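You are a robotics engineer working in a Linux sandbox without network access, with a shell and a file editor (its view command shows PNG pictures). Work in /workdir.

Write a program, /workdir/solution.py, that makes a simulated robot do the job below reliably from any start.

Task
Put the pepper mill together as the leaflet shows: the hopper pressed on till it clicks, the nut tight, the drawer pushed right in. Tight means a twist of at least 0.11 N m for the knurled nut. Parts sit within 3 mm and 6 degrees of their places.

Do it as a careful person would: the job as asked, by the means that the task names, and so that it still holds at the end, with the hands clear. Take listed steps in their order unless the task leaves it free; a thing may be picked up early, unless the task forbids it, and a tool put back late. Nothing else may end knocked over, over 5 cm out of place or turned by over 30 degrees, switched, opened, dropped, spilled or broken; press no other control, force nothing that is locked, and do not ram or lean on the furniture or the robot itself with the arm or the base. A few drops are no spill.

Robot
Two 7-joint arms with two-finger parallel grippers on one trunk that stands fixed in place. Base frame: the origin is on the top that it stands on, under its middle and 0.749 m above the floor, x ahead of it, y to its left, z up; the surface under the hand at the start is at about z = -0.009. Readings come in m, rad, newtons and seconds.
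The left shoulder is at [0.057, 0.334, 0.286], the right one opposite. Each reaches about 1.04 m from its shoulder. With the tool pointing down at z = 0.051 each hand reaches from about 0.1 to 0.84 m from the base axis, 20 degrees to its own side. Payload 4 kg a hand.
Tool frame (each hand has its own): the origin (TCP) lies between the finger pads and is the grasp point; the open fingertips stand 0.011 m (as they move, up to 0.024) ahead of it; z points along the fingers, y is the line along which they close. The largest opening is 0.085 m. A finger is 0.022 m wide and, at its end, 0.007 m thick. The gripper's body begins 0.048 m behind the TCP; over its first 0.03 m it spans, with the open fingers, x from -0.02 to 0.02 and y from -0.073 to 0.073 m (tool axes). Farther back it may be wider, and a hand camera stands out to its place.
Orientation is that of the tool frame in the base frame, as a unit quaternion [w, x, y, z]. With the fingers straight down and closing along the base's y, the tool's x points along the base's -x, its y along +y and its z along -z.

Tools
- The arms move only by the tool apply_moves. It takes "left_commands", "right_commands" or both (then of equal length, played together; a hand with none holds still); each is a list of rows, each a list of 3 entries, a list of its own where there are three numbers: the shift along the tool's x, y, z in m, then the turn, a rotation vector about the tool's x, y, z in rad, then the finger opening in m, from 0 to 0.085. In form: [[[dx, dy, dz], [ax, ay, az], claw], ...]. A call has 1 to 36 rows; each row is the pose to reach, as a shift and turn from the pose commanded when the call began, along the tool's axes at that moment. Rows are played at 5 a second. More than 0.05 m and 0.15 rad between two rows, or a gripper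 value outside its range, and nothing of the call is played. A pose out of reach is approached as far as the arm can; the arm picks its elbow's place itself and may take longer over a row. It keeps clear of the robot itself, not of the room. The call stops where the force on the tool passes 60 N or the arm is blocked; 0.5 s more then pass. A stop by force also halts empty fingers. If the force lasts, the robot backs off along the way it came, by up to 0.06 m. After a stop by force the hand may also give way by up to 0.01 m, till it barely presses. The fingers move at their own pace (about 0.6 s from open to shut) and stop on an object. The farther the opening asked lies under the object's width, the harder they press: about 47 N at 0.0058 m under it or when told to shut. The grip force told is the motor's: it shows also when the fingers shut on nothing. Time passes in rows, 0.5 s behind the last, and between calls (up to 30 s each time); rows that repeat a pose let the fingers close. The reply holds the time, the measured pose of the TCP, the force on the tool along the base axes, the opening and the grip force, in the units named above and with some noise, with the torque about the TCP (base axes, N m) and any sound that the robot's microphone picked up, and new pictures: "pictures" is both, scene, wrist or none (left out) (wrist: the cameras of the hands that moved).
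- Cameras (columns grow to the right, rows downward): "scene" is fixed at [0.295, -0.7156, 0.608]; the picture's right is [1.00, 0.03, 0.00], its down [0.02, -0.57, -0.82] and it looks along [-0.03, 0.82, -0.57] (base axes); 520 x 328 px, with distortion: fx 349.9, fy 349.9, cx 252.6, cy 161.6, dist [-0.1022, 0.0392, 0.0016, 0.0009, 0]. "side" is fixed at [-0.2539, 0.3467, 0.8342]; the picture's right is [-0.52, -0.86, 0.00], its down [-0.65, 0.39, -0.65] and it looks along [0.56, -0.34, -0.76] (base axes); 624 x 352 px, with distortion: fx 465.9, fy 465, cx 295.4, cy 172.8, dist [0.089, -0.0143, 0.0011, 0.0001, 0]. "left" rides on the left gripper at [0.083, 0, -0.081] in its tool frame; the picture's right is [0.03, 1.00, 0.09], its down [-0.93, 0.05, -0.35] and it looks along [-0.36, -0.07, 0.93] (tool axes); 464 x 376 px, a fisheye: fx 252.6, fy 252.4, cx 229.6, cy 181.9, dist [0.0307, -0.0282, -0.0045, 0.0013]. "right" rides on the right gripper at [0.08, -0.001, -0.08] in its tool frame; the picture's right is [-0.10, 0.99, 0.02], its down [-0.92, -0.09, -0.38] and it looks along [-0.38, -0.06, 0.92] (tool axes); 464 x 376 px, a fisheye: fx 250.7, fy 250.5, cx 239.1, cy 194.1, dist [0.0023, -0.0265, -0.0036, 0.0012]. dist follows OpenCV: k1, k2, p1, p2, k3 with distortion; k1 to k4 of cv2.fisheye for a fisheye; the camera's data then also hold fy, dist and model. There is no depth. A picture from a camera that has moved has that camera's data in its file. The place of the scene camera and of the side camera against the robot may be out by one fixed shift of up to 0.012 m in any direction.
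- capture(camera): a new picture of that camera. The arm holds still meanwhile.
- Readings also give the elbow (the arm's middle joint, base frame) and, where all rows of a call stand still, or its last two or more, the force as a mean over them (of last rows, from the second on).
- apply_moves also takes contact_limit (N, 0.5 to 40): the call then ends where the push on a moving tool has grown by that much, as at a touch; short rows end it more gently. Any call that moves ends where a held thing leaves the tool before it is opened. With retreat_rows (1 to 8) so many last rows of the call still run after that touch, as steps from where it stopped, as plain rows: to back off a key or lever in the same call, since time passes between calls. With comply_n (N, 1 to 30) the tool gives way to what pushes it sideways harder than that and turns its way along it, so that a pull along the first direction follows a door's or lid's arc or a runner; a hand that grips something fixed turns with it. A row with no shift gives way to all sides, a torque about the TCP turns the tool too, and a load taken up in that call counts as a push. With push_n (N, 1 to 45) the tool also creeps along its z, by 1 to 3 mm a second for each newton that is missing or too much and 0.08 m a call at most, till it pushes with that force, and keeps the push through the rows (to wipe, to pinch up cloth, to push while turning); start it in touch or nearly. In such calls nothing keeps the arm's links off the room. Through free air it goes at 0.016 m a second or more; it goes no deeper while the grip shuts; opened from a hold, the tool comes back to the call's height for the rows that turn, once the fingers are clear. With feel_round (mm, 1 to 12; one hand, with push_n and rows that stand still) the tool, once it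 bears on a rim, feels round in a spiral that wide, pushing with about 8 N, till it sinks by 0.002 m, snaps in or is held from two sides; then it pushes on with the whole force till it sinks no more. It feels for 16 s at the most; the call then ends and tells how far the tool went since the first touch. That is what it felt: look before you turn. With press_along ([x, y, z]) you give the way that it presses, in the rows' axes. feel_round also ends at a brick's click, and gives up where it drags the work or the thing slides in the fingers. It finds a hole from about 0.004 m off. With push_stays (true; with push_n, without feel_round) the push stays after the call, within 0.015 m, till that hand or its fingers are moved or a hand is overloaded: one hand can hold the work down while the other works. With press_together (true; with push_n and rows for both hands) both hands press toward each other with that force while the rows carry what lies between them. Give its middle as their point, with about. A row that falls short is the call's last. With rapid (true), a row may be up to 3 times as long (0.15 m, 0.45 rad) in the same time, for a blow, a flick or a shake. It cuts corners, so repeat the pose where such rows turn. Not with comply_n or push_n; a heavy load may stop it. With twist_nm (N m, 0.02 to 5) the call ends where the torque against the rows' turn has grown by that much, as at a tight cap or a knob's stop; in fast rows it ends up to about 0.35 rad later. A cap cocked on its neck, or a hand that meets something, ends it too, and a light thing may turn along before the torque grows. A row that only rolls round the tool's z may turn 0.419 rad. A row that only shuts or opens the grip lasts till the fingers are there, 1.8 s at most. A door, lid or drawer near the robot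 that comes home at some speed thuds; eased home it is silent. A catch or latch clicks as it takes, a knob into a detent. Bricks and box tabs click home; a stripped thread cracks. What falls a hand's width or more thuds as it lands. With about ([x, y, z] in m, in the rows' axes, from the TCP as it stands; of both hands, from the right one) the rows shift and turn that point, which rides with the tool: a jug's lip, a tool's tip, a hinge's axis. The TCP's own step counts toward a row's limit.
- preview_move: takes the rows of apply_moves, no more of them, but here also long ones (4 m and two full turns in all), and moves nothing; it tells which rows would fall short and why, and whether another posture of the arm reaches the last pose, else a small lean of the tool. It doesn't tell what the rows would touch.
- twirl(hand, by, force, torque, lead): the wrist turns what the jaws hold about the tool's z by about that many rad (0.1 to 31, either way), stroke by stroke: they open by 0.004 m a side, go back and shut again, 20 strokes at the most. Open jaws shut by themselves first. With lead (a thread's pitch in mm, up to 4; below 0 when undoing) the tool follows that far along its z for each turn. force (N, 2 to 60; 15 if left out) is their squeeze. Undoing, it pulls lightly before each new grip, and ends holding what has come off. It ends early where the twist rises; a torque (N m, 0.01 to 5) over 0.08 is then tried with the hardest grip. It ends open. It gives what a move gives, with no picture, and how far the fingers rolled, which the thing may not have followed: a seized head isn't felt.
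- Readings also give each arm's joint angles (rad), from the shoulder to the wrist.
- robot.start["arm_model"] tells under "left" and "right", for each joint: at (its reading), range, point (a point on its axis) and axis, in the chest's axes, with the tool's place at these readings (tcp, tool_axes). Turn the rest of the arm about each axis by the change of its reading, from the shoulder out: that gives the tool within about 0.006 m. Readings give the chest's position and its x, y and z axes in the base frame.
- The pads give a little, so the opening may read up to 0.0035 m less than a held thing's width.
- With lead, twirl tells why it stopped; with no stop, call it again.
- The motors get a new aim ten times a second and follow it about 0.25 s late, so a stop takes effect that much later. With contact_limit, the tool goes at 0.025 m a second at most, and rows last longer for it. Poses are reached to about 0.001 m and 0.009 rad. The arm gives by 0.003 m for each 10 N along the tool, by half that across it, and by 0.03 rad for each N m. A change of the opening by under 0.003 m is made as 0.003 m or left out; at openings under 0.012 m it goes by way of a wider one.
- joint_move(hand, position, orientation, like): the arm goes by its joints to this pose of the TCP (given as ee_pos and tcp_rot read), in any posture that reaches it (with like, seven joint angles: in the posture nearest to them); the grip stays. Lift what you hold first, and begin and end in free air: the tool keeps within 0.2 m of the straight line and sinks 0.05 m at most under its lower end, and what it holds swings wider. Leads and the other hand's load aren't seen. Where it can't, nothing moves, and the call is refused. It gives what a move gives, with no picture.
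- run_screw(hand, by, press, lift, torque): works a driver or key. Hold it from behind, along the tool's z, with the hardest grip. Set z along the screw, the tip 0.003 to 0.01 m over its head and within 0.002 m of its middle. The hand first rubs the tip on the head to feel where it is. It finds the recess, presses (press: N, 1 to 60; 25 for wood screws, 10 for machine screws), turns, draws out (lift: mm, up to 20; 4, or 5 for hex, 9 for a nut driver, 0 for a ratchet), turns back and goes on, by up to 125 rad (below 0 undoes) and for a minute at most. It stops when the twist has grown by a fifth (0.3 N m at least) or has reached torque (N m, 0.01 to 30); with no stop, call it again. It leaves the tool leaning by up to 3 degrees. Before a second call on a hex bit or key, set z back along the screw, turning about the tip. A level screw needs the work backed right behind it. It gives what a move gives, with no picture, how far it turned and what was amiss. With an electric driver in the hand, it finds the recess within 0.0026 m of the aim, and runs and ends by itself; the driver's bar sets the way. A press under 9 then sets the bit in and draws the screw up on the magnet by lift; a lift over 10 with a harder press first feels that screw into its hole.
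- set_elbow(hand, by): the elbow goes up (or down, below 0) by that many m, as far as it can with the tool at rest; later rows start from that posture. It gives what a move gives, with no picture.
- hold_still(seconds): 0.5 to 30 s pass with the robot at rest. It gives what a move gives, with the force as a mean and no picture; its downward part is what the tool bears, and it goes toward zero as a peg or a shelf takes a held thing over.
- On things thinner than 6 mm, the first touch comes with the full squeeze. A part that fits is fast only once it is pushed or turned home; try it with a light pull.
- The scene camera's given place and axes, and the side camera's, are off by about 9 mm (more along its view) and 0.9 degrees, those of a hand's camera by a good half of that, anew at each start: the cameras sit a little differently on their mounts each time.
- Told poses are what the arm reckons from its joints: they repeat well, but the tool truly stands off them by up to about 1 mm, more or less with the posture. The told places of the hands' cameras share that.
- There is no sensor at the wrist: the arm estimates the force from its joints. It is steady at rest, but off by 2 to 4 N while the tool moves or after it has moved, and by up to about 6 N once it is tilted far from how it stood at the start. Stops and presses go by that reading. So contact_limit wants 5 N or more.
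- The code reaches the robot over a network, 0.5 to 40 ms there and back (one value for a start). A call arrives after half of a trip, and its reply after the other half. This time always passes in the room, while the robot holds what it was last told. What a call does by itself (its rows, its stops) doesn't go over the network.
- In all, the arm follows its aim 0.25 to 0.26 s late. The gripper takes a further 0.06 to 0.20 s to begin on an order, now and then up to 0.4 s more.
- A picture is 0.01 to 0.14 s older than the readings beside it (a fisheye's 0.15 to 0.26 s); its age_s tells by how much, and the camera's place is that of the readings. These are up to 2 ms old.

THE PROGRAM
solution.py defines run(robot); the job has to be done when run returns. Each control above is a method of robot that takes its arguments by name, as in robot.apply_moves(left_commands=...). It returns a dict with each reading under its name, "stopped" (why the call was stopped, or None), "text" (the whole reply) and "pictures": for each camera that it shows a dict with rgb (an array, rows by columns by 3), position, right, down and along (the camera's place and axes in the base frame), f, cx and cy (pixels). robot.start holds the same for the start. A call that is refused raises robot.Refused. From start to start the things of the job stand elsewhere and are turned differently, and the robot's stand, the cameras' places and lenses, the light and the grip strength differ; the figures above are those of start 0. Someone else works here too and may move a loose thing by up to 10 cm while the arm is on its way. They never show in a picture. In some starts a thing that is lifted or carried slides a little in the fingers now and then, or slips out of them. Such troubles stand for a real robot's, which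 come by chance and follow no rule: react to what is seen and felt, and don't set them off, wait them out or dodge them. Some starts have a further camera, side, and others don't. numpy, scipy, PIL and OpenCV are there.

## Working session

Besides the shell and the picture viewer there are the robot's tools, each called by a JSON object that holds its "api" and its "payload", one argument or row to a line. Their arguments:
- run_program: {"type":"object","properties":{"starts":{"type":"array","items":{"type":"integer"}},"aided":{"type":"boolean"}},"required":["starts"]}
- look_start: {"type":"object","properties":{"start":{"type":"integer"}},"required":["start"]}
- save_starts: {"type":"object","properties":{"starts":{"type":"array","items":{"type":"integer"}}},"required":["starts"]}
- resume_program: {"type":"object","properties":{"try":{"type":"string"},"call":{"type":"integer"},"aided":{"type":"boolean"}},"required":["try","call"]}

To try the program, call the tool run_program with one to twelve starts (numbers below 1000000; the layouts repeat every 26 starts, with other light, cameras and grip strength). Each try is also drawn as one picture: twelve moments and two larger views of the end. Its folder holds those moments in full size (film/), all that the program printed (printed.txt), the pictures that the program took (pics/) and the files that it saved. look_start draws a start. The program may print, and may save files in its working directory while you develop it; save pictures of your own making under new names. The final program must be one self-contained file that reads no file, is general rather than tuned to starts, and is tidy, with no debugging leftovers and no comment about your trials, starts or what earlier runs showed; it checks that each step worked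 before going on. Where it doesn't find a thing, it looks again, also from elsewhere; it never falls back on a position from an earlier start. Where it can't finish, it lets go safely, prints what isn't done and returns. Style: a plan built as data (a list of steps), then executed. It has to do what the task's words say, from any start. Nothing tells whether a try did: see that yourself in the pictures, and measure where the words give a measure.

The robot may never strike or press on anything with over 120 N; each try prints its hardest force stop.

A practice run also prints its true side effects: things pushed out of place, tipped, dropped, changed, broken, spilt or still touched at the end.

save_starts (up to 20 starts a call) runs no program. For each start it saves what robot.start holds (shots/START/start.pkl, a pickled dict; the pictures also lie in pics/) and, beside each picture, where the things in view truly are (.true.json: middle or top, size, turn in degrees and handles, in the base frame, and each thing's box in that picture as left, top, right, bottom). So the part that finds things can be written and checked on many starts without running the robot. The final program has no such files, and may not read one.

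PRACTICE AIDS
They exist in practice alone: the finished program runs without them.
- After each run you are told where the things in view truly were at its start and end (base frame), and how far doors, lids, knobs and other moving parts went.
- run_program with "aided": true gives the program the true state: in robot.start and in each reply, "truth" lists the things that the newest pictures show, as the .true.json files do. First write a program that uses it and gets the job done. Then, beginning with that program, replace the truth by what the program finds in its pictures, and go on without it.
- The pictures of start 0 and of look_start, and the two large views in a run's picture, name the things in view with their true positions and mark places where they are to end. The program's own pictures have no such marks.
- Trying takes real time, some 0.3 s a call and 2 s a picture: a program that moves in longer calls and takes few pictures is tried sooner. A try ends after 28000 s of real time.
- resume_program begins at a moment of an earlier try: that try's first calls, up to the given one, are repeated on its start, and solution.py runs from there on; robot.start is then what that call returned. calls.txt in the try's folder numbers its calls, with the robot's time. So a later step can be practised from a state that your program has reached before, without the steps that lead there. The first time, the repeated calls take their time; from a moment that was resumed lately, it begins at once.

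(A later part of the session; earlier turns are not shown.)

View /tmp/m.png

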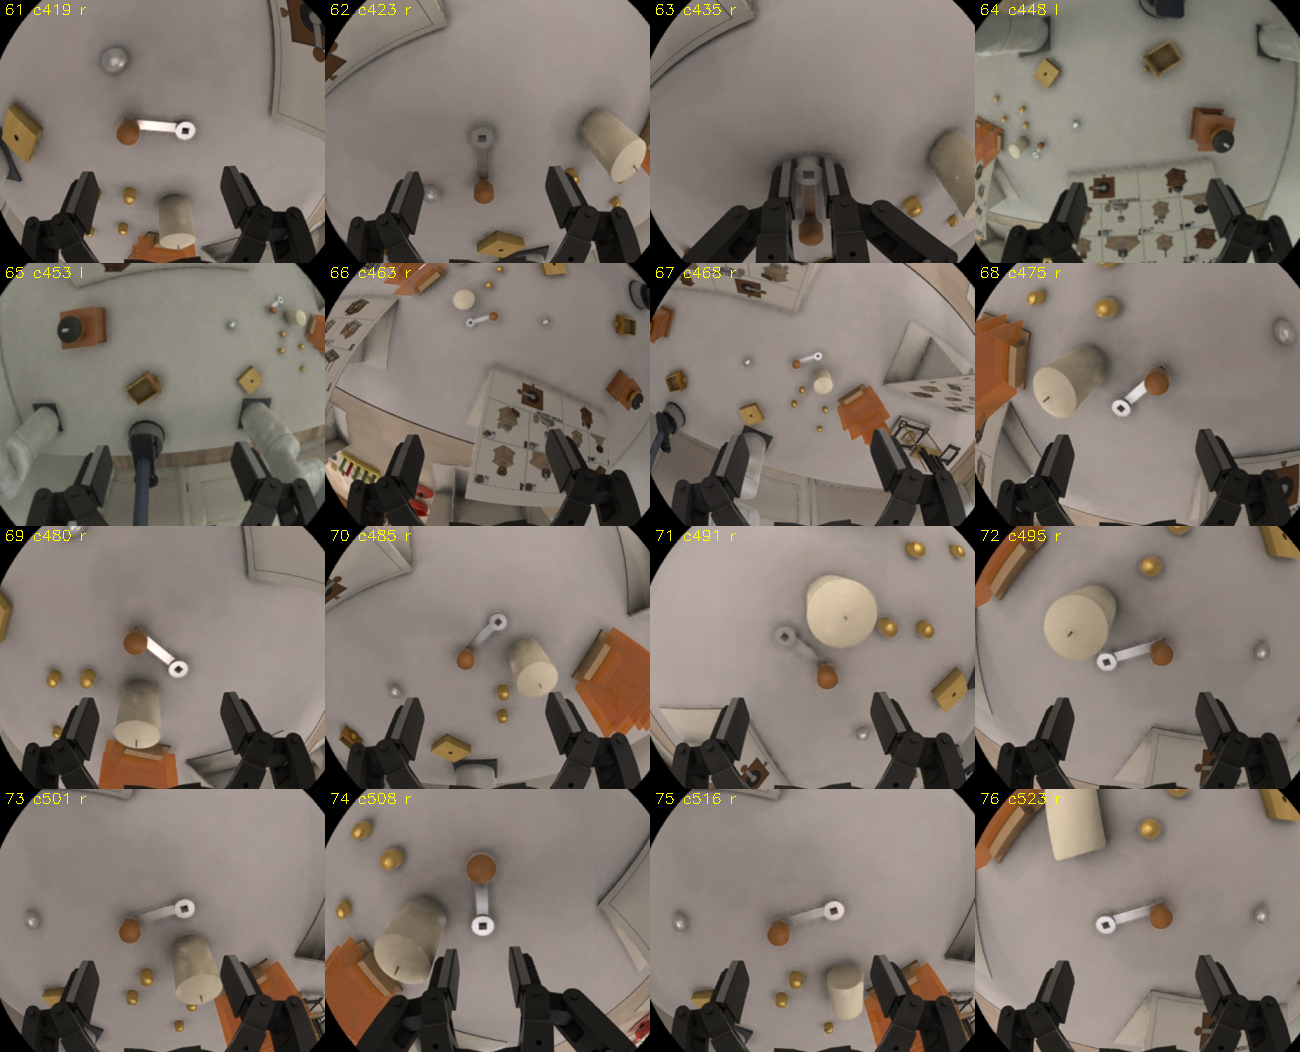

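```bash
cd /workdir && sed -n '/^def find_boards/,$p' dev/src/50_scene.py | head -150; grep -n "^class \|^def \|    def " dev/src/50_scene.py
```

```text
def find_boards(points):
    """Solids for the leaflets, which show as steeply sloping planes among the matched points."""
    boards, chance = [], np.random.default_rng(0)
    points = points[points[:, 2] > 0.015]
    while len(points) > 30 and len(boards) < 3:
        seeds = points[chance.integers(len(points), size=(3, 4000))]
        normals = unit(np.cross(seeds[1] - seeds[0], seeds[2] - seeds[0]))
        steep = np.abs(np.abs(normals[:, 2]) - 0.5) < 0.2
        normals, seeds = normals[steep], seeds[0, steep]
        near = np.abs(normals @ points.T - (normals * seeds).sum(1)[:, None]) < 0.005
        near &= spatial.distance.cdist(seeds, points) < 0.42
        if not len(near):
            break
        on = points[near[(near @ (1 + 3 * (points[:, 2] > 0.12))).argmax()]]
        normal = np.linalg.svd(on - on.mean(0), full_matrices=False)[2][2]
        normal = normal * np.sign(normal[2])
        sideways = unit(np.cross(UP, normal))
        on = on[np.argsort(on @ sideways)]
        on = max(np.split(on, np.nonzero(np.diff(on @ sideways) > 0.1)[0] + 1), key=len)
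        if (on[:, 2] > 0.1).sum() < 15:
            break
        left, right = np.percentile(on @ sideways, (0.5, 99.5))
        upward = np.cross(normal, sideways)
        middle = on.mean(0) + upward * (0.145 - on[:, 2].mean()) / upward[2]
        middle += sideways * ((left + right) / 2 - middle @ sideways) - 0.05 * normal
        half = (right - left) / 2 + np.clip(0.42 - (right - left), 0.03, 0.12)
        boards.append(Solid(pose(middle, np.column_stack([sideways, upward, normal])),
                            (half, 0.16 / upward[2], 0.054)))
        points = points[boards[-1].distance(points) > 0.02]
    return boards


class Clutter:
    """The rough room taken by things that are not known solids, and by whatever may stand well
    outside the stretch of table that the known things span, walls included."""
    STEP, CORNER = 0.01, np.array([-0.5, -1.0, 0.0])
    frame, half = pose(), (2, 2, 2)

    def __init__(self, views, table, solids):
        def reach(region, rise):
            return np.hypot(ndimage.distance_transform_edt(region)[..., None], rise.clip(0), dtype=np.float32)

        feet = np.array([place_of(solid.frame)[:2] for solid in solids if solid.frame[2, 3] < 0.2])
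        self.sides = spatial.ConvexHull(feet, qhull_options="QJ").equations
        cells = np.moveaxis(np.indices((180, 200, 1)), 0, -1)[:, :, 0] * self.STEP + self.CORNER
        low, high = feet.min(0) - 0.14, np.maximum(feet.max(0), (0.7, 0)) + 0.14
        walled = ((cells[..., :2] < low) | (cells[..., :2] > high)).any(-1)
        heights = np.maximum(0.4 * (self.outside(cells) > 0.2), walled)
        standing = (heights == 0) & (tones_at(views, cells)[1] > 0.01)
        for height in (0.0, 0.05):
            standing &= clearance(solids, (cells + height * UP)[:, :, None], 0.018 + 0.4 * height) > 0
        for height in np.arange(0.005, 0.14, 0.02):
            standing &= tones_at(views, cells + (table + height) * UP)[0][..., BARE] < 0.3
            heights[standing] = height + 0.015
        tops, rungs, gap, depth = np.round(heights / self.STEP), np.arange(60), np.inf, np.inf
        for top in np.unique(tops):
            gap = np.minimum(gap, reach(tops < top, rungs + 1 - top)) if top else gap
            depth = np.minimum(depth, reach(tops > top, top - rungs))
        self.gaps = (gap - 0.5 - 0.2 * depth) * self.STEP

    def outside(self, points):
        return (points[..., :2] @ self.sides[:, :2].T + self.sides[:, 2]).max(-1)

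    def spots(self, table, step, beyond):
        """Places on a grid over the known stretch of table, reaching this far beyond it."""
        spots = np.mgrid[-0.2:1.1:step, -0.9:0.9:step, table:table + 0.5].reshape(3, -1).T
        return spots[self.outside(spots) < beyond]

    def distance(self, points):
        indices = np.moveaxis((points - self.CORNER) / self.STEP, -1, 0)
        return ndimage.map_coordinates(self.gaps, indices, order=1, mode="nearest")
10:class Scene:
13:    def __init__(self, fixed):
23:    def table(self):
27:    def size(self):
30:    def solids_of(self, kind):
36:    def solids(self, *but):
40:    def within(self, form):
43:    def pose_of(self, form):
47:    def points_of(self, kind, frame=None):
50:    def in_mill(self, x=0.0, z=0.0, turn=0.0):
54:    def study(self, views):
66:    def set_table(self, height):
74:    def fit(self, shape, frame, views, reach=0.006, free=(0, 1, 5), axes=np.eye(3),
85:        def moved():
89:        def misses():
126:    def vacant(self, kind, points):
130:    def likeness(self, kind, frame, views, strict=True):
143:    def candidates(self, kind, chart, count):
162:    def unblocked(self, kind, views):
170:    def chart(self, kind, views, middle, half):
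173:    def looks_of(self, kind):
176:    def measure(self, kind, guess, views, strict=False, **options):
182:    def pinpoint(self, kind, guess, views, learn=False):
189:    def views_on(self, point, views):
195:    def matches(self, forms, chart, count=5):
214:    def search(self, forms, chart, least=SURE, count=5):
228:    def form_of(self, kind):
231:    def settle_nut(self, views):
243:    def forget(self, kind):
248:    def track(self, kind, views):
260:    def lintel_shade(self, frame, views):
268:    def spindle_in_block(self, views):
274:class Chart:
278:    def __init__(self, views, middle, half):
284:    def layer(self, height):
291:    def mean_over(self, points, tone, mask):
300:def shade(light, dark, views):
311:def stripes(views, middle):
324:def find_boards(points):
356:class Clutter:
362:    def __init__(self, views, table, solids):
363:        def reach(region, rise):
384:    def outside(self, points):
387:    def spots(self, table, step, beyond):
392:    def distance(self, points):
```

```bash
cd /workdir && sed -n 1,173p dev/src/45_parts.py
```

```text
# ---------------------------------------------------------------------------- the parts

def disc(x, z, *radii):
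    return np.vstack([radius * level(around(6 + 2 * radius)) + (x, 0, z) for radius in radii]) * MM


def border(xs, width, z, *insets):
    return np.vstack([box((xs[0] + d, xs[1] - d), width - 2 * d, (z, z)).points for d in insets])


@dataclass
class Grip:
    """A way to hold a part, in mm: the width held, and where the fingertips are on the part."""
    width: float
    z: float
    x: float = 0.0
    headings: tuple = tuple(around(24))
    copies: int = 1  # how often the grip repeats round the part
    spare: float = 16.0  # how much wider the fingers open
    slack: float = 3.0  # how far the width that is met with may differ
    y: float = 0.0
    slant: float = 0.0  # how far the faces that are held are turned about y from upright

    def holds(self, size, lean):
        """The tool's poses in the part's frame; the hand leans about its closing line."""
        headings = np.array(self.headings)
        tips = (np.array([self.x, self.y, self.z]) * MM * size + 0.011 * abs(np.sin(lean)) * UP
                + np.clip(0.03 * lean, -0.008, 0.008) * level(headings))
        holds = pose(tips, about(1, self.slant) @ hand_axes(headings, lean, headings))
        holds = holds @ pose(-fingertips(self.width * MM * size) * UP)
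        return np.concatenate([spun(pose(), turn) @ holds for turn in around(self.copies)])


@dataclass(eq=False)
class Kind:
    """A part at its usual size, in mm: z is 0 at its foot, and x points to its front or its knob."""
    name: str
    shape: Shape
    patches: list  # (level points, a tone, whether it shows there)
    sides: int = 0  # how often its patches repeat in a turn; 0 if they are round
    guesses: int = 1  # how many turns of it only its edges tell apart
    grips: tuple = ()  # the first is the one to mount it with
    entry: float = 0.0  # its foot's height in the mill where it first has to fit,
    seat: float = 0.0  # where it is home,
    leeway: float = 2.8  # and how far above that it cannot have got stuck

    def __post_init__(self):
        self.part, self.within, self.forms = self, pose(), [self]

    def add_form(self, form, within):
        """Notes another way in which the part may be found, and the part's pose within that form."""
        form.part, form.within = self, within
        self.forms.append(form)

    def may_lie(self, tilt, waist, *grips, spin=0, slope=0, marks=Shape(), **changes):
        """Adds the form that the part takes when it has fallen over by `tilt` degrees.

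        That form's x points to the part's top, and its origin lies under the part's point `waist`.
        """
        axes = Rotation.from_euler("zyx", (spin, tilt, slope), degrees=True).as_matrix()
        points = self.shape.points @ axes.T
        within = pose(-np.r_[axes[:2] @ (waist[0], 0, waist[1]) * MM, points[:, 2].min()], axes)
        points = points + place_of(within)
        centre, rays = middle_of(points), level(around(48))
        sides = spatial.ConvexHull((points - centre)[:, :2]).equations
        rim = rays / (rays[:, :2] @ sides[:, :2].T / -sides[:, 2]).max(1)[:, None]
        tone = self.patches[0][1]
        patches = [(centre + np.vstack([0.4 * rim, 0.8 * rim]), tone, True),
                   (centre + rim + 0.013 * rays, tone, False)]
        patches += [(centre + 0.4 * rim, other, shows) for _, other, shows in self.patches if other != tone]
        self.add_form(Kind(self.name, (self.shape + marks).moved(within), grips=grips,
                           **{"patches": patches, **changes}), within)
        return self.forms[-1]


FORE_AND_AFT, SIDEWAYS = (0, np.pi), (np.pi / 2, -np.pi / 2)
MILL = Kind(
    "mill",
    box((-46.2, 46.2), 92.4, (0, 10.3)) + box((-39, 39), 78, (10.3, 72.7))
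    + box((-45, 45), 90, (72.7, 80)),
    [(border((-45, 45), 90, 80, 3, 8), WARM, True),
     (border((-45, 45), 90, 80, -6, -25), WARM, False)],
    sides=4)
CASE = Kind(
    "case", MILL.shape + circle(20.3, 79.7) + circle(17.5, 79.7),
    MILL.patches + [(disc(0, 80, 25), WARM, True), (disc(0, 80, 32), WARM, True),
                    (disc(0, 80, 18), WARM, False)],
    sides=4, grips=[Grip(32, 72, 29, SIDEWAYS, copies=4)])
BLOCK = Kind(
    "spindle block", box((-29.5, 29.5), 59, (0, 19.7)),
    [(border((-29, 29), 58, 20, 3, 8), WARM, True), (border((-29, 29), 58, 20, -6), WARM, False),
     ((35 * level(around(4) + np.pi / 4) + 20 * UP) * MM, WARM, True)],
    sides=4)
STAND = Kind(
    "spindle in its block", BLOCK.shape + turned((4.9, 42), (4.9, 77))
    + Shape([rod(0.077 * UP, 0.1 * UP, 0.0035)]), BLOCK.patches, sides=4, grips=[Grip(10, 60.8, spare=28)])
SPINDLE = Kind(
    "spindle",
    drum(3.6, 0, 14) + turned((11.5, 15), (11.5, 18), (5.5, 37)) + drum(4.9, 37, 75)
    + box((-3.5, 3.5), 7, (75, 84)) + drum(3, 84, 95),
    [(disc(0, 20, 8), GREY, True), (disc(0, 60, 2), BUSY, True), (disc(0, 20, 22), GREY, False)],
    grips=[Grip(10, 56, spare=22)], entry=72, seat=49, leeway=7)
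RING = Kind(
    "burr ring", drum(16.1, 0, 19.7) + circle(13.4, 19.7) + circle(13.4, 0),
    [(disc(0, 12, 4, 9, 13), GREY, True), (disc(0, 12, 26), GREY, False)],
    grips=[Grip(32.5, 11.5), Grip(32.5, 4, 8, FORE_AND_AFT, copies=12)], entry=80, seat=70, leeway=4)
HOPPER = Kind(
    "hopper", drum(28.4, 20, 33.2) + circle(25.4, 33.2) + circle(9.4, 33.2) + drum(21.7, 0, 10.5)
    + turned((21.7, 10.5), (28.4, 20)),
    [(disc(0, 28, 8, 20, 25), WARM, True), (disc(0, 28, 35), WARM, False)],
    grips=[Grip(56.5, 11)], entry=112, seat=80, leeway=6)
LID = Kind(
    "lid", drum(28.5, 0, 6) + circle(6.8, 11) + circle(5.8, 0),
    [(disc(0, 6, 12, 19, 25), BLACK, True), (disc(0, 6, 34), BLACK, False)],
    grips=[Grip(57, 0)], entry=134, seat=113, leeway=6)
CRANK = Kind(
    "crank", drum(10.3, 0, 8.3) + box((-3.8, 3.8), 7.6, (8.3, 8.3)) + box((10, 49), 10.6, (0, 3.7))
    + (turned((8.7, 8), (11.2, 23.5)) + dome(11.2, 23.5, 33.5)).at(56.6),
    [(disc(56.6, 20, 3, 7), WARM, True), (disc(56.6, 20, 18), WARM, False),
     (disc(0, 6, 4, 10), BUSY, True), (border((14, 40), 10, 6, 0), BUSY, True),
     (border((-20, 80), 40, 6, 0), BUSY, False)],
    sides=1, grips=[Grip(20.5, 0.5, 0, FORE_AND_AFT), Grip(22, 13, 56.6)],
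    entry=144, seat=124, leeway=3.3)
NUT = Kind(
    "nut", drum(10.9, 0, 11.7) + dome(10.4, 11.7, 18) + circle(3.3, 0),
    [(disc(0, 12, 3, 6, 10), BUSY, True), (disc(0, 12, 3, 7), WARM, False),
     (disc(0, 12, 3, 7), BLACK, False), (disc(0, 6, 25), BUSY, False),
     (disc(0, 12, 2), GLINTING, True)],
    grips=[Grip(21.5, 2.5), Grip(21.5, 2.5, 8, FORE_AND_AFT, copies=12)], entry=144, seat=139)
DRAWER_FRONT = box((33.7, 39), 62.2, (0, 35.7)) + drum(7.4, 48.3, 54.3).at(0, 18.3, about(1, np.pi / 2))
DRAWER = Kind(
    "drawer", box((-35, 33.7), 56.8, (0, 31)) + box((-31, 29.7), 48.8, (31, 31)) + DRAWER_FRONT,
    [(border((-35, 39), 57, 28, 3, 10, 18, 25), WARM, True), (disc(50, 20, 3), WARM, True),
     (border((-35, 41), 57, 28, -6), WARM, False)],
    sides=1, guesses=2, grips=[Grip(62.5, 12, 34, FORE_AND_AFT), Grip(57, 12, 0, FORE_AND_AFT),
                               Grip(4, 18, -33, SIDEWAYS)], seat=10)
ON_THE_TABLE = (LID, CASE, DRAWER, STAND, HOPPER, CRANK, RING, NUT)

CASE.may_lie(90, (0, 40), Grip(78, 58, -10, FORE_AND_AFT), sides=4, guesses=4,
             patches=[(border((-40, 40), 84, 88, 3, 8, 30), WARM, True),
                      (border((-40, 40), 92, 92, -6, -25), WARM, False)])
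SPINDLE.add_form(STAND, pose(4.8 * MM * UP))
SPINDLE.may_lie(97, (0, 58), Grip(10, 1, 0, FORE_AND_AFT), Grip(23, 5, -40, FORE_AND_AFT, spare=12),
                Grip(10, 1, 20, FORE_AND_AFT, spare=10), sides=1,
                patches=[(disc(-35, 11, 3, 6), GREY, True), (border((-55, 35), 8, 7, 0), BUSY, True),
                         (border((-72, 52), 46, 7, 0), BUSY, False), (border((-72, 52), 46, 7, 0), GREY, False)])
RING.may_lie(90, (0, 10), Grip(32.5, 3, 8, FORE_AND_AFT, copies=2), Grip(20, 8, 0, SIDEWAYS), guesses=7)
HOPPER.may_lie(71, (0, 26), Grip(56.5, 14, 0, FORE_AND_AFT), Grip(33.5, 20, -7, SIDEWAYS, slant=-0.33),
               guesses=12)
HOPPER.may_lie(180, (0, 26), Grip(56.5, 1.5, 0, FORE_AND_AFT), Grip(43.5, 22), marks=circle(19.5, 0))
LID.may_lie(90, (0, 3), Grip(57, 18, 0, FORE_AND_AFT), Grip(7, 40, 0, SIDEWAYS), sides=2, guesses=2)
LID.may_lie(171.5, (0, 3), Grip(57, 1, 0, FORE_AND_AFT), Grip(57, 1), guesses=6)
NUT_ON_ITS_SIDE = NUT.may_lie(88, (0, 7), Grip(21.5, 1, 10, FORE_AND_AFT), Grip(18, 3, 2, SIDEWAYS))
NUT_UPSIDE_DOWN = NUT.may_lie(180, (0, 6), Grip(21.5, 1, 6, FORE_AND_AFT, copies=2), Grip(21.5, 4), patches=[
    (disc(0, 18, 1), GREY, True), (disc(0, 18, 4), BUSY, True), (disc(0, 18, 8), BLACK, False),
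    (disc(0, 18, 8), WARM, False), (disc(0, 6, 25), BUSY, False)])
DRAWER.may_lie(90, (36, 18), Grip(62.5, 58, 0, FORE_AND_AFT), Grip(35.7, 58, 0, SIDEWAYS),
               spin=180, sides=2, guesses=2)
DRAWER.may_lie(176, (0, 16), Grip(57, 6, 0, FORE_AND_AFT), spin=180, sides=2, guesses=2)
for way in (1, -1):
    DRAWER.may_lie(90, (2, 16), Grip(74, 41, 3, FORE_AND_AFT, spare=10), Grip(31, 36, 0, SIDEWAYS),
                   spin=90 * way, sides=2, guesses=2)
for ways, roll, pitch, edges, z in (((1, -1), 75, -4, (-22, -20), 8), ((1, -1), 148, 17, (-16, -6), 16),
                                    ((1,), 180, 22, (-5, 5), 17)):
    for way in ways:
        lever = np.array([(x, -y * way, z) for x in edges for y in range(20, 63, 4)])
        CRANK.may_lie(roll, (56.6, 23.5), Grip(22, 1, 0, FORE_AND_AFT),
                      Grip(12, 1, np.mean(edges) + 2, SIDEWAYS, spare=26, slack=10, y=-56 * way),
                      spin=90 * way, slope=pitch * way, sides=1,
                      patches=[(disc(0, 11, 3, 7), WARM, True), (disc(0, 11, 22), WARM, False),
                               (lever * MM, BUSY, True), ((lever + (20, 0, 0)) * MM, BUSY, False)])
```

```bash
cd /workdir && sed -n 1,300p dev/src/50_scene.py
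```

```text
# ---------------------------------------------------------------------------- the scene

GAUGE_SPREAD = np.r_[MOUNT_SPREAD, MOUNT_SPREAD, 0.01, 0.04]
SURE = 0.19  # the least merit of a part that is found anew
FAINT = (NUT, CRANK, SPINDLE)  # the edges of bright steel hardly show from close by


class Scene:
    """What is known of the table: its height, the parts' size and poses, and what is in the way."""

    def __init__(self, fixed):
        self.gauge = np.r_[np.zeros(13), 1.0]  # the two cameras' mounts, the table's height, the size
        self.known = np.diag(GAUGE_SPREAD ** -2.0)
        self.fixed, self.boards, self.clutter, self.overview = list(fixed), [], None, []
        self.places = {}  # the poses of the things on the table
        self.mounted = {}  # the poses of the parts in the mill, in the case's frame
        self.lost = {}  # the last known poses of the parts that have to be looked for
        self.hints = {}  # for each part, the best match that was too poor to trust

    @property
    def table(self):
        return self.gauge[12]

    @property
    def size(self):
        return self.gauge[13]

    def solids_of(self, kind):
        frames = {kind: self.places[kind]}
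        if kind is CASE:
            frames.update({part: self.places[CASE] @ seat for part, seat in self.mounted.items()})
        return [solid.moved(frame, self.size) for part, frame in frames.items() for solid in part.shape.solids]

    def solids(self, *but):
        kinds = [kind for kind in self.places if kind.part not in [each.part for each in but]]
        return self.fixed + self.boards + [solid for kind in kinds for solid in self.solids_of(kind)]

    def within(self, form):
        return pose(place_of(form.within) * self.size, form.within[:3, :3])

    def pose_of(self, form):
        """The pose of the part that lies on the table in this form."""
        return self.places[form] @ self.within(form)

    def points_of(self, kind, frame=None):
        return carry(self.places[kind] if frame is None else frame, kind.shape.points * self.size)

    def in_mill(self, x=0.0, z=0.0, turn=0.0):
        """A pose given in the case's frame, in mm at the usual size."""
        return spun(self.places[CASE] @ pose(np.array([x, 0, z]) * MM * self.size), turn)

    def study(self, views):
        """Works out the cameras' mounts and all that stands on the table from views over it."""
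        self.known, self.places, self.overview = np.diag(GAUGE_SPREAD ** -2.0), {}, views
        self.known[:12, :12], points = calibrate(views, self.gauge[:12])
        self.boards, chart = find_boards(points), None
        for kind in ON_THE_TABLE:
            chart = chart or self.chart(kind, views, (0.45, 0, 0), 0.72)
            if self.search([kind], chart) and kind in (LID, CASE):
                self.places[kind] = self.fit(kind.shape, self.places[kind], views, 0.01, learn=True)[0]
                chart = None
        self.clutter = Clutter(views, self.table, self.solids())

    def set_table(self, height):
        """Takes in the table's height as it was felt, which also fixes the cameras' depth."""
        weight = np.eye(14)[12] / 0.0004 ** 2
        self.known += np.diag(weight)
        self.gauge += np.linalg.solve(self.known, weight * (height - self.table))
        for frame in self.places.values():
            frame[2, 3] = self.table

    def fit(self, shape, frame, views, reach=0.006, free=(0, 1, 5), axes=np.eye(3),
            learn=False, blockers=()):
        """Moves a shape's pose till its outline lies on edges of the pictures.

        Returns the pose and the share of the outline that does. `free` picks from the three shifts
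        and three turns along `axes`; with `learn`, the gauge is adjusted too.
        """
        change, before, support = np.zeros(6), self.gauge.copy(), 0.0
        spread = np.where(np.isin(range(6), free), [0.01] * 3 + [0.2] * 3, 1e-6)
        prior = linalg.block_diag(np.diag(spread ** -2.0), *[self.known] * learn)

        def moved():
            return pose(place_of(frame) + axes @ change[:3] + UP * (self.table - before[12]),
                        rotation(axes @ change[3:]) @ frame[:3, :3])

        def misses():
            now = moved()
            return np.concatenate([((view.project(carry(now, points * self.size)) - edge) * across).sum(1)
                                   for view, points, edge, across in found])

        for share in (1, 1, 0.7, 0.5, 0.35, 0.25, 0.15, 0, 0):
            found, clarity, widths = [], [], []
            for view in views:
                now = moved()
                points, directions, sharp = shape.outline(carry(np.linalg.inv(now), [view.place])[0] / self.size)
                spots = carry(now, points * self.size)
                pixels = view.project(spots)
                keep = (sample(view.usable, pixels) > 0.99) & in_sight(spots, view.place, blockers, 0.3)
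                if keep.sum() < 8:
                    continue
                along = unit(view.project(spots + 1e-4 * directions @ now[:3, :3].T) - pixels)
                across = np.where(sharp[:, None], along[:, ::-1] * (1, -1), along)[keep]
                width = max(1.0, share * reach * view.focal[0] / length(view.place - spots.mean(0)))
                offset, clear = view.edges_near(pixels[keep], across, width)
                found.append((view, points[keep], pixels[keep] + offset[:, None] * across, across))
                clarity.append(clear)
                widths.append(np.full(len(clear), width))
            if not found:
                self.gauge[:] = before
                return frame, 0.0
            miss, jacobian = slopes(misses, [change] + [self.gauge] * learn)
            weights = np.concatenate(clarity) / (1 + (miss / np.concatenate(widths)) ** 2) ** 2
            weighted, support = jacobian.T * weights, weights.mean()
            known = prior + weighted @ jacobian
            so_far = np.r_[change, self.gauge - before][:len(prior)]
            step = np.linalg.solve(known, prior @ so_far + weighted @ miss)
            change -= step[:6]
            self.gauge[:len(step) - 6] -= step[6:]
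        if learn:
            self.known = np.linalg.inv(np.linalg.inv(known)[6:, 6:])
        return moved(), support

    def vacant(self, kind, points):
        """Which points lie clear of all known things but this one."""
        return clearance(self.solids(kind), points[..., None, :], 0.007) > 0

    def likeness(self, kind, frame, views, strict=True):
        """How well the tones at a pose are those of this kind of part, from 0 to 1.

        Unless `strict`, the tones that should not show there are not asked for.
        """
        score = 1.0
        for points, tone, shows in self.looks_of(kind).patches:
            points = carry(frame, points * self.size)
            tones, seen = tones_at(views, points)
            share = tones[:, tone] * seen / (seen.sum() + 1e-9)
            score *= share.sum() if shows else 1 - strict * share[self.vacant(kind, points)].sum()
        return score

    def candidates(self, kind, chart, count):
        """The upright poses at which a chart's tones are most like those of this kind of part."""
        vacant = self.vacant(kind, chart.cells + 0.004 * UP)
        best, best_yaw = np.zeros(vacant.shape), np.zeros(vacant.shape)
        for yaw in np.arange(0, 2 * np.pi / kind.sides, 0.16) if kind.sides else [0.0]:
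            score = 1.0
            for points, tone, shows in self.looks_of(kind).patches:
                share = chart.mean_over(points @ about(2, yaw).T * self.size, tone, vacant)
                score = score * (share if shows else 1 - share)
            best_yaw[score > best] = yaw
            best = np.maximum(best, score)
        peaks = (best == ndimage.maximum_filter(best, 11)) & (best > 0.05)
        peaks &= (vacant | (kind.part is CASE and CASE in self.lost)) & (chart.layer(0)[1] > 0.1)
        if kind.part in self.lost:
            best *= 1 + ramp(length((chart.cells - place_of(self.lost[kind.part]))[..., :2]), 0.2, 0.05)
        if CASE in self.places:
            peaks &= length(chart.cells - place_of(self.places[CASE])) < 0.85
        return pose(chart.cells[peaks], about(2, best_yaw[peaks]))[np.argsort(-best[peaks])[:count]]

    def unblocked(self, kind, views):
        """The views without what the arms' foot plates and the mill hide of a part."""
        covers = [solid.corners for solid in self.fixed if solid.half[2] < 0.02]
        if kind.part is not CASE and CASE in self.places:
            covers.append(self.points_of(CASE))
            covers += [self.points_of(part, self.places[CASE] @ seat) for part, seat in self.mounted.items()]
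        return [functools.reduce(View.without, covers, view) for view in views]

    def chart(self, kind, views, middle, half):
        return Chart(self.unblocked(kind, views), (middle[0], middle[1], self.table), half)

    def looks_of(self, kind):
        return MILL if kind is CASE and HOPPER in self.mounted else kind

    def measure(self, kind, guess, views, strict=False, **options):
        """A part's pose near a guess, and the merit of that match."""
        blockers = self.solids_of(CASE)[3 * (kind.part is CASE):] if CASE in self.places else ()
        frame, support = self.fit(self.looks_of(kind).shape, guess, views, blockers=blockers, **options)
        return frame, support * self.likeness(kind, frame, self.unblocked(kind, views), strict)

    def pinpoint(self, kind, guess, views, learn=False):
        """Like measure, but from several guesses, since an outline may settle on the wrong edges."""
        found = [self.measure(kind, guess, views, reach=reach) for reach in (0.006, 0.002)]
        for nearby in max(found, key=SECOND)[0] @ pose(0.006 * level(around(4))):
            found.append(self.measure(kind, nearby, views, reach=0.002))
        return self.measure(kind, max(found, key=SECOND)[0], views, reach=0.002, learn=learn)

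    def views_on(self, point, views):
        """Those of the views that show a point, the steepest first."""
        weights = {view: tones_at([view], point)[1] for view in views
                   if in_sight(point[None], view.place, self.fixed + self.boards, 0.4)[0]}
        return sorted(filter(weights.get, weights), key=weights.get, reverse=True)

    def matches(self, forms, chart, count=5):
        """The likeliest poses on a chart of a part in any of these forms: (merit, form, pose), best first."""
        found, mill = [], self.solids_of(CASE) if CASE in self.places else []
        for form in forms:
            if form is STAND and BLOCK in self.places or form in CASE.forms[1:] and self.mounted:
                continue
            middle = form.patches[0][0].mean(0)
            for guess in self.candidates(form, chart, count):
                views = self.views_on(place_of(guess) + 0.01 * UP, chart.views)[:4]
                if views:
                    turns = spun(guess @ pose(middle), around(form.guesses)) @ pose(-middle)
                    fits = [self.measure(form, each, views, strict=True) for each in turns]
                    frame, merit = max(fits, key=SECOND)
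                    merit *= (1 if form in ON_THE_TABLE else 0.92) * len(views[:2]) / len(chart.views[:2])
                    if form.part is CASE or clearance(mill, self.points_of(form, frame), 0) > -0.006:
                        found.append((merit, form, frame))
        note("search", forms[0].name, [sorted((round(m, 2) for m, f, _ in found if f is g), reverse=True)[:3 if len(forms) == 1 else 2] for g in forms])  # DEBUG
        return sorted(found, key=FIRST, reverse=True)

    def search(self, forms, chart, least=SURE, count=5):
        """Notes the best match on a chart, if it is good enough; tells whether it is."""
        merit, form, frame = (self.matches(forms, chart, count) or [(0, None, None)])[0]
        if merit < least:
            if form:
                self.hints[form.part] = frame
            return False
        if form.guesses == 1 and form in self.places:  # of the turns that look alike, keep the one it had
            turn = yaw_of(self.places[form]) - yaw_of(frame)
            frame = spun(frame, turn - wrap(form.sides * turn) / max(form.sides, 1))
        self.forget(form.part)
        self.places[form] = frame
        return True

    def form_of(self, kind):
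        return next((form for form in kind.forms if form in self.places), None)

    def settle_nut(self, views):
        """Tells from close views how the nut lies: on its side, it shows its knurl on top."""
        foot = place_of(self.places.pop(self.form_of(NUT)))
        turn = stripes(views, foot + 0.0185 * UP)
        guesses = ([(NUT, 0), (NUT_UPSIDE_DOWN, 0)] if turn is None
                   else [(NUT_ON_ITS_SIDE, turn), (NUT_ON_ITS_SIDE, turn + np.pi)])
        found = [(*self.measure(form, spun(pose(foot), yaw), views), form) for form, yaw in guesses]
        note("  settle", [(KEY[k], round(np.degrees(yaw_of(f))), round(s, 2)) for f, s, k in found])  # DEBUG
        frame, _, form = max(found, key=SECOND)
        self.places[form] = frame
        return form

    def forget(self, kind):
        self.lost.pop(kind, None)
        for form in [kind, *kind.forms]:
            self.places.pop(form, None)

    def track(self, kind, views):
        """Brings a part's pose up to date, also if it has been moved; returns the merit, 0 if it is not seen."""
        frame, merit = self.pinpoint(kind, self.places[kind], views)
        note("track", kind.name, len(views), round(merit, 2), (frame - self.places[kind])[:2, 3] * 1000)  # DEBUG
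        least = 0.04 if kind.part in FAINT else 0.12
        if merit < least + 0.05 and self.search([kind], self.chart(kind, views, place_of(frame), 0.17)):
            return SURE
        if merit < least:
            return 0
        self.places[kind] = frame
        return merit

    def lintel_shade(self, frame, views):
        """How much darker a case's face is under the drawer's lintel than over it; None if unseen."""
        spots = [(39, y, z) for z in (45.5, 47.5, 36, 38.5) for y in range(-21, 22, 3)]
        spots = carry(frame, np.array(spots) * MM * self.size)
        return shade(*np.split(spots, 2), [
            view for view in views if unit(view.place - spots.mean(0)) @ frame[:3, 0] > 0.33
            and in_sight(spots, view.place, self.solids(CASE), 0.3).all()])

    def spindle_in_block(self, views):
        """Whether the spindle's dark cone shows on the block."""
        top, cone = (carry(self.places[BLOCK], disc(0, 21, radius) * self.size) for radius in (23, 8))
        return (shade(top, cone, views) or 0) > 0.22


class Chart:
    """The tones of some views, laid out over a square of the table at any height."""
    STEP = 0.002

    def __init__(self, views, middle, half):
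        ticks = np.arange(-half, half, self.STEP)
        self.cells = np.stack(np.meshgrid(ticks, ticks, [0], indexing="ij"), -1)[:, :, 0] + middle
        self.strips = np.array_split(self.cells, len(ticks) ** 2 // 30000 + 1)
        self.views, self.layers = views, {}

    def layer(self, height):
        height = round(height, 3)
        if height not in self.layers:
            strips = [tones_at(self.views, strip + height * UP) for strip in self.strips]
            self.layers[height] = [np.concatenate(each, dtype=np.float16) for each in zip(*strips)]
        return self.layers[height]

    def mean_over(self, points, tone, mask):
        """For each cell, the mean of a tone over these level points round it."""
        steps = np.round(points[:, :2] / self.STEP).astype(int)
        reach = np.abs(steps).max()
        kernel = np.zeros((2 * reach + 1,) * 2, np.float32)
        np.add.at(kernel, tuple((steps + reach).T), 1 / len(points))
        return cv2.filter2D(np.float32(self.layer(points[0, 2])[0][..., tone] * mask), -1, kernel)


def shade(light, dark, views):
```

```bash
cd /workdir && cat dev/src/30_view.py; cat dev/debug.py
```

```text
# ---------------------------------------------------------------------------- pictures

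MOUNT_SPREAD = np.array([0.003, 0.003, 0.005, 0.006, 0.006, 0.006])
WARM, BLACK, GREY, BUSY, BARE, GLINTING = range(6)


def sample(image, pixels):
    """Bilinear values of an image at pixels (..., 2); zero outside of it."""
    flat = np.float32(pixels).reshape(-1, 2)
    padded = np.resize(flat, (len(flat) // 1024 + 1, 1024, 2))
    values = cv2.remap(image, padded, None, cv2.INTER_LINEAR).reshape(-1, *image.shape[2:])
    return values[:len(flat)].reshape(pixels.shape[:-1] + image.shape[2:])


def ramp(values, low, high):
    return np.clip((values - low) / (high - low), 0, 1)


def blur(image, sigma):
    return cv2.GaussianBlur(np.float32(image), (0, 0), sigma)


class View:
    """A picture of a hand's fisheye camera.

    `mount` is the shift and turn by which that camera sits off its told place; all views of one
    camera share it. `hidden` are balls (x, y, z, radius) in the base frame that block the view.
    """

    def __init__(self, picture, mount, hidden):
        axes = np.column_stack([picture[name] for name in ("right", "down", "along")])
        self.told = pose(picture["position"], Rotation.from_matrix(axes).as_matrix())
        self.mount = mount
        self.focal = np.array([picture["f"], picture["fy"]])
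        self.centre = np.array([picture["cx"], picture["cy"]])
        self.lens = np.r_[np.array(picture["dist"])[::-1], 1.0]
        self.rgb = np.asarray(picture["rgb"])
        rays = self.rays(np.indices(self.rgb.shape[1::-1]).T)
        black = ndimage.label(blur(self.rgb.max(-1), 1) < 12)[0]
        corners = np.isin(black, black[[0, 0, -1, -1], [0, -1, 0, -1]]) & (black > 0)
        usable = ~ndimage.binary_dilation(corners, iterations=9)
        for ball in hidden:
            toward = ball[:3] - self.place
            usable &= rays @ toward < np.sqrt(max(toward @ toward - ball[3] ** 2, 1e-6))
        self.usable = np.float32(ndimage.binary_erosion(usable))
        self.tones, self.gradients = self.judge_tones(), self.judge_gradients()

    @property
    def frame(self):
        return self.told @ pose(self.mount[:3], rotation(self.mount[3:]))

    @property
    def place(self):
        return place_of(self.frame)

    def project(self, points):
        frame = self.frame
        local = (points - place_of(frame)) @ frame[:3, :3]
        aside = np.hypot(local[..., 0], local[..., 1]) + 1e-12
        angle = np.arctan2(aside, local[..., 2])
        radius = angle * np.polyval(self.lens, np.minimum(angle, 1.3) ** 2)
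        return self.centre + self.focal * local[..., :2] * (radius / aside)[..., None]

    def rays(self, pixels):
        flat = (pixels - self.centre) / self.focal
        angles = np.linspace(0, 1.4, 300)
        angle = np.interp(length(flat), angles * np.polyval(self.lens, angles ** 2), angles)[..., None]
        return np.concatenate([unit(flat) * np.sin(angle), np.cos(angle)], -1) @ self.frame[:3, :3].T

    def without(self, points):
        """This view with the patch left out that a thing with these corners covers."""
        rest = copy.copy(self)
        hull = cv2.convexHull(np.int32(self.project(points).round()))
        rest.usable = cv2.polylines(cv2.fillConvexPoly(self.usable.copy(), hull, 0), [hull], True, 0, 3)
        return rest

    def judge_tones(self):
        """How far each pixel has each of the tones, from 0 to 255, judged against the table."""
        logs = np.log(blur(self.rgb, 0.6) + 6)
        light, warmth = logs.mean(-1), logs[..., 0] - logs[..., 2]
        uneven = blur(np.hypot(*np.gradient(blur(light, 0.9))), 1.0)
        usable = self.usable > 0
        bright = usable & (light > np.percentile(light[usable], 70) - 0.5)
        warmth -= np.percentile(blur(warmth, 2)[bright], 30)
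        bare = bright & (np.abs(blur(warmth, 2)) < 0.12) & (blur(uneven, 2) < 0.012)
        dark = blur(light * bare, 16) / (blur(bare, 16) + 1e-9) - light
        warm = ramp(warmth, 0.15, 0.35)
        cool = [ramp(dark, 0.5, 0.8), ramp(dark, 0.2, 0.45), ramp(uneven, 0.012, 0.035)]
        cool.append((1 - ramp(dark, 0.3, 0.5)) * (1 - ramp(uneven, 0.018, 0.03)))
        across = 2 * round(0.006 * self.focal[0] / max(self.place[2], 0.1)) + 1
        spot = cv2.getStructuringElement(cv2.MORPH_ELLIPSE, (across, across))
        glint = cv2.morphologyEx(light, cv2.MORPH_TOPHAT, spot) * (1 - warm) * (1 - cool[1])
        cool.append(ramp(cv2.dilate(glint, spot), 0.07, 0.17))
        return np.uint8(255.5 * np.dstack([warm] + [(1 - warm) * tone for tone in cool]))

    def judge_gradients(self):
        light = blur((self.rgb / (np.percentile(self.rgb, 75) + 10)) ** 2, 0.7)
        gain = 0.5 / np.sqrt(blur(light.mean(-1), 4) + 0.02)[..., None]
        vivid = 2 * light - light.mean(-1, keepdims=True)
        return [gain * gradient for gradient in np.gradient(vivid, axis=(1, 0))]

    def edges_near(self, pixels, across, reach):
        """For each pixel: how far off the likeliest edge lies along `across`, and how clear it is."""
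        offsets = np.arange(-np.ceil(2 * reach) - 1, np.ceil(2 * reach) + 1.1, 0.5)
        line = pixels[:, None] + offsets[:, None] * across[:, None]
        by_column, by_row = (sample(gradient, line) for gradient in self.gradients)
        column, row = across.T[..., None, None]
        steep = length(by_column * column + by_row * row)
        clear = steep ** 2 / (steep ** 2 + 6 * length(by_column * row - by_row * column) ** 2 + 3e-4)
        before, at, after = steep[:, :-2], steep[:, 1:-1], steep[:, 2:]
        clear = (clear * (sample(self.usable, line) > 0.99))[:, 1:-1] * ((at > before) & (at >= after))
        offset = offsets[1:-1] + 0.25 * (after - before) / np.maximum(2 * at - before - after, 1e-6)
        merit = clear * np.sqrt(at) * np.exp(-0.5 * (offsets[1:-1] / reach) ** 2)
        best = np.arange(len(pixels)), merit.argmax(1)
        return offset[best] * (clear[best] > 0), clear[best]

    def features(self):
        grey = np.sqrt(blur(self.rgb.mean(-1), 0.5))
        grey = np.uint8(np.clip(grey / np.percentile(grey, 90) * 235, 0, 255))
        finder = cv2.SIFT_create(900, 4, 0.02, 10, 1.3, enable_precise_upscale=True)
        spots, looks = finder.detectAndCompute(grey, np.uint8(blur(self.usable, 3) > 0.95))
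        if not spots:
            return np.zeros((0, 2)), np.zeros((0, 128))
        return np.array([spot.pt for spot in spots]), unit(np.sqrt(looks))


def tones_at(views, points):
    """The tones that the views show at these points, steep views counting most, and how well
    each point is seen (about 1 for each view from straight above)."""
    total, seen = 0.0, 0.0
    for view in views:
        pixels = view.project(points)
        weight = sample(view.usable, pixels) * unit(view.place - points)[..., 2].clip(0) ** 6
        total, seen = total + weight[..., None] * sample(view.tones, pixels), seen + weight
    return total / 255 / (seen[..., None] + 1e-9), seen


def crossing(first, first_rays, second, second_rays):
    """Where rays of two views pass each other, and the angle by which they miss."""
    base, normal = second.place - first.place, np.cross(first_rays, second_rays)
    square = (normal * normal).sum(-1) + 1e-12
    near = (np.cross(base, second_rays) * normal).sum(-1) / square
    far = (np.cross(base, first_rays) * normal).sum(-1) / square
    spread = np.hypot(length(np.cross(base, first_rays)), length(np.cross(base, second_rays)))
    miss = np.where(np.minimum(near, far) > 0.05, normal @ base / spread, 1.0)
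    return first.place + near[..., None] * first_rays, miss


def match(first, second, tolerance):
    """The pixels in two views of features that look alike and may be one point in the room."""
    (spots, looks), (other_spots, other_looks) = first.features, second.features
    likeness = looks @ other_looks.T
    if not likeness.size:
        return spots[:0], spots[:0]
    mine, other = np.nonzero((likeness > 0.88) & (likeness > likeness.max(0) - 0.01)
                             & (likeness > likeness.max(1)[:, None] - 0.01))
    spots, other_spots = spots[mine], other_spots[other]
    points, miss = crossing(first, first.rays(spots), second, second.rays(other_spots))
    good = (np.abs(miss) < tolerance) & (np.abs(points[:, 2] - 0.14) < 0.19)
    return spots[good], other_spots[good]


def slopes(function, vectors, step=1e-5):
    """A function's values and their derivatives by the entries of the vectors that it reads."""
    values, columns = function(), []
    for vector in vectors:
        for index in range(len(vector)):
            vector[index] += step
            columns.append((function() - values) / step)
            vector[index] -= step
    return values, np.array(columns).T


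def calibrate(views, mounts):
    """Adjusts the cameras' mounts till matched rays meet.

    Returns what is then known of the mounts (an inverse covariance) and the points where they meet.
    """
    pairs = [(a, b, *match(a, b, 0.025)) for a, b in itertools.combinations(views, 2)
             if 0.05 < length(a.place - b.place) < 0.45]

    def crossings():
        found = [crossing(a, a.rays(mine), b, b.rays(other)) for a, b, mine, other in pairs]
        return [np.concatenate(column) for column in zip(*found)]

    prior = np.diag(np.tile(MOUNT_SPREAD, 2) ** -2.0)
    for scale in np.geomspace(0.012, 0.0015, 7):
        miss, jacobian = slopes(lambda: crossings()[1], [mounts])
        weighted = jacobian.T * (np.abs(jacobian).max(1) < 100) / (scale + miss ** 2 / scale) ** 2 / 8
        known = prior + weighted @ jacobian
        mounts -= np.linalg.solve(known, prior @ mounts + weighted @ miss)
    points, miss = crossings()
    return known, points[np.abs(miss) < 0.003]


import pickle,traceback,time
np.set_printoptions(precision=2,suppress=True,linewidth=170,legacy='1.25')
LOG=[];CALLS=[0];KEPT=[];TRUTH={};BREAK={}
TN={CASE:'pepper mill case',DRAWER:'pepper drawer',BLOCK:'spindle block',HOPPER:'brass hopper',LID:'hopper lid',CRANK:'crank',RING:'burr ring',NUT:'knurled nut',SPINDLE:'grinder spindle',STAND:'spindle block'}
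KEY={f:(k.name if f is k else f'{k.name}#{i}') for k in TN if k is not STAND for i,f in enumerate([k]+k.forms)};KN={v:k for k,v in KEY.items()}
KN['spindle in its block']=KN['spindle#1']=STAND
def note(*a): LOG.append(f"[{CALLS[0]}] "+' '.join(str(x) for x in a))
def keep(H,arm,picture,hidden):
    h=H.held
    KEPT.append(dict(call=CALLS[0],cam=arm.name,picture=dict(picture),hidden=hidden,tool=arm.tool,width=arm.width,gauge=H.scene.gauge.copy(),truth=dict(TRUTH),
        places={KEY[k]:f.copy() for k,f in H.scene.places.items()},mounted={k.name:f.copy() for k,f in H.scene.mounted.items()},held=h and (h.kind.name,h.tool.copy())))
    if h and TN[h.kind] in TRUTH:
        t=TRUTH[TN[h.kind]];P=h.kind.shape.points;c=carry(h.frame,[(P.min(0)+P.max(0))/2*H.scene.size])[0]
        note('  in hand',len(KEPT)-1,h.kind.name,(t['centre']-c)@arm.tool[:3,:3]*1000,'tilt',t['tilt'])
def check(H,k):
    if k not in TN:
        t=TRUTH.get(TN[k.part]);P=k.part.shape.points
        return t and note('  err',KEY[k],(carry(H.scene.pose_of(k),[middle_of(P)*H.scene.size])[0]-t['centre'])*1000,'tilt',t['tilt'],round(np.degrees(tilt_of(k.within))))
    if TN[k] not in TRUTH: return
    t=TRUTH[TN[k]];y=np.radians(t['yaw']);c=np.array(t['centre']);f=H.scene.places[k]
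    if k is CRANK: c=c-(t['size'][0]-t['size'][1])/2*level(y)
    if k in(DRAWER,CASE): y-=np.pi/2
    if k is DRAWER: c=c-0.0095*level(y)
    c[2]=t['foot_top_z'][0];note('  err',k.name,(f[:3,3]-c)*1000,round(np.degrees(wrap(yaw_of(f)-y)),1) if k.sides else '')
def logged(rig,control):
    CALLS[0]+=1;r=rig.reply
    for t in r.get('truth',[]): TRUTH[t['name']]=t
    odd=[k for k in r if 'reach' in k or 'short' in k]
    if odd or r.get('heard') or (r['stopped'] and 'as much as was asked' not in r['stopped']): note('  >',control,r['stopped'],odd,r.get('heard',''),*([a.tool[:3,3] for a in rig.arms if len(a.load)]),r['time'])
_run=run
STATES={}
_carry=carry_out
def carry_out(A,step):
    n=(PLAN+[FINISH]).index(step);sc=A.scene
    if not A.held:
        STATES[n]=dict(call=CALLS[0],gauge=sc.gauge.copy(),known=sc.known.copy(),boards=[(b.frame,b.half) for b in sc.boards],
            places={KEY[k]:f.copy() for k,f in sc.places.items()},lost={KEY[k]:f for k,f in sc.lost.items()},heard=A.rig.heard,mounted={k.name:f.copy() for k,f in sc.mounted.items()},worker=A.worker and A.worker.name,
            claws=[a.claw for a in A.rig.arms],readings={k:v for k,v in A.rig.readings.items() if k!='pictures'},
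            extra={k:copy.deepcopy(v) for k,v in vars(A).items() if k not in('rig','scene','worker','held','barred','unsteady')})
        if sc.clutter: STATES['clutter']=dict(sides=sc.clutter.sides,gaps=np.float16(sc.clutter.gaps))
    return _carry(A,step)
def run(robot):
    t=time.process_time()
    try: _run(robot)
    except Exception:
        LOG.append(traceback.format_exc());print("CRASH",[l[:150] for l in traceback.format_exc().split("\n") if l.startswith("  File")][-2:])
    finally:
        note('cpu',time.process_time()-t);open('log.txt','w').write('\n'.join(LOG)+'\n');pickle.dump(KEPT,open('kept.pkl','wb'));pickle.dump(STATES,open('states.pkl','wb'))
```

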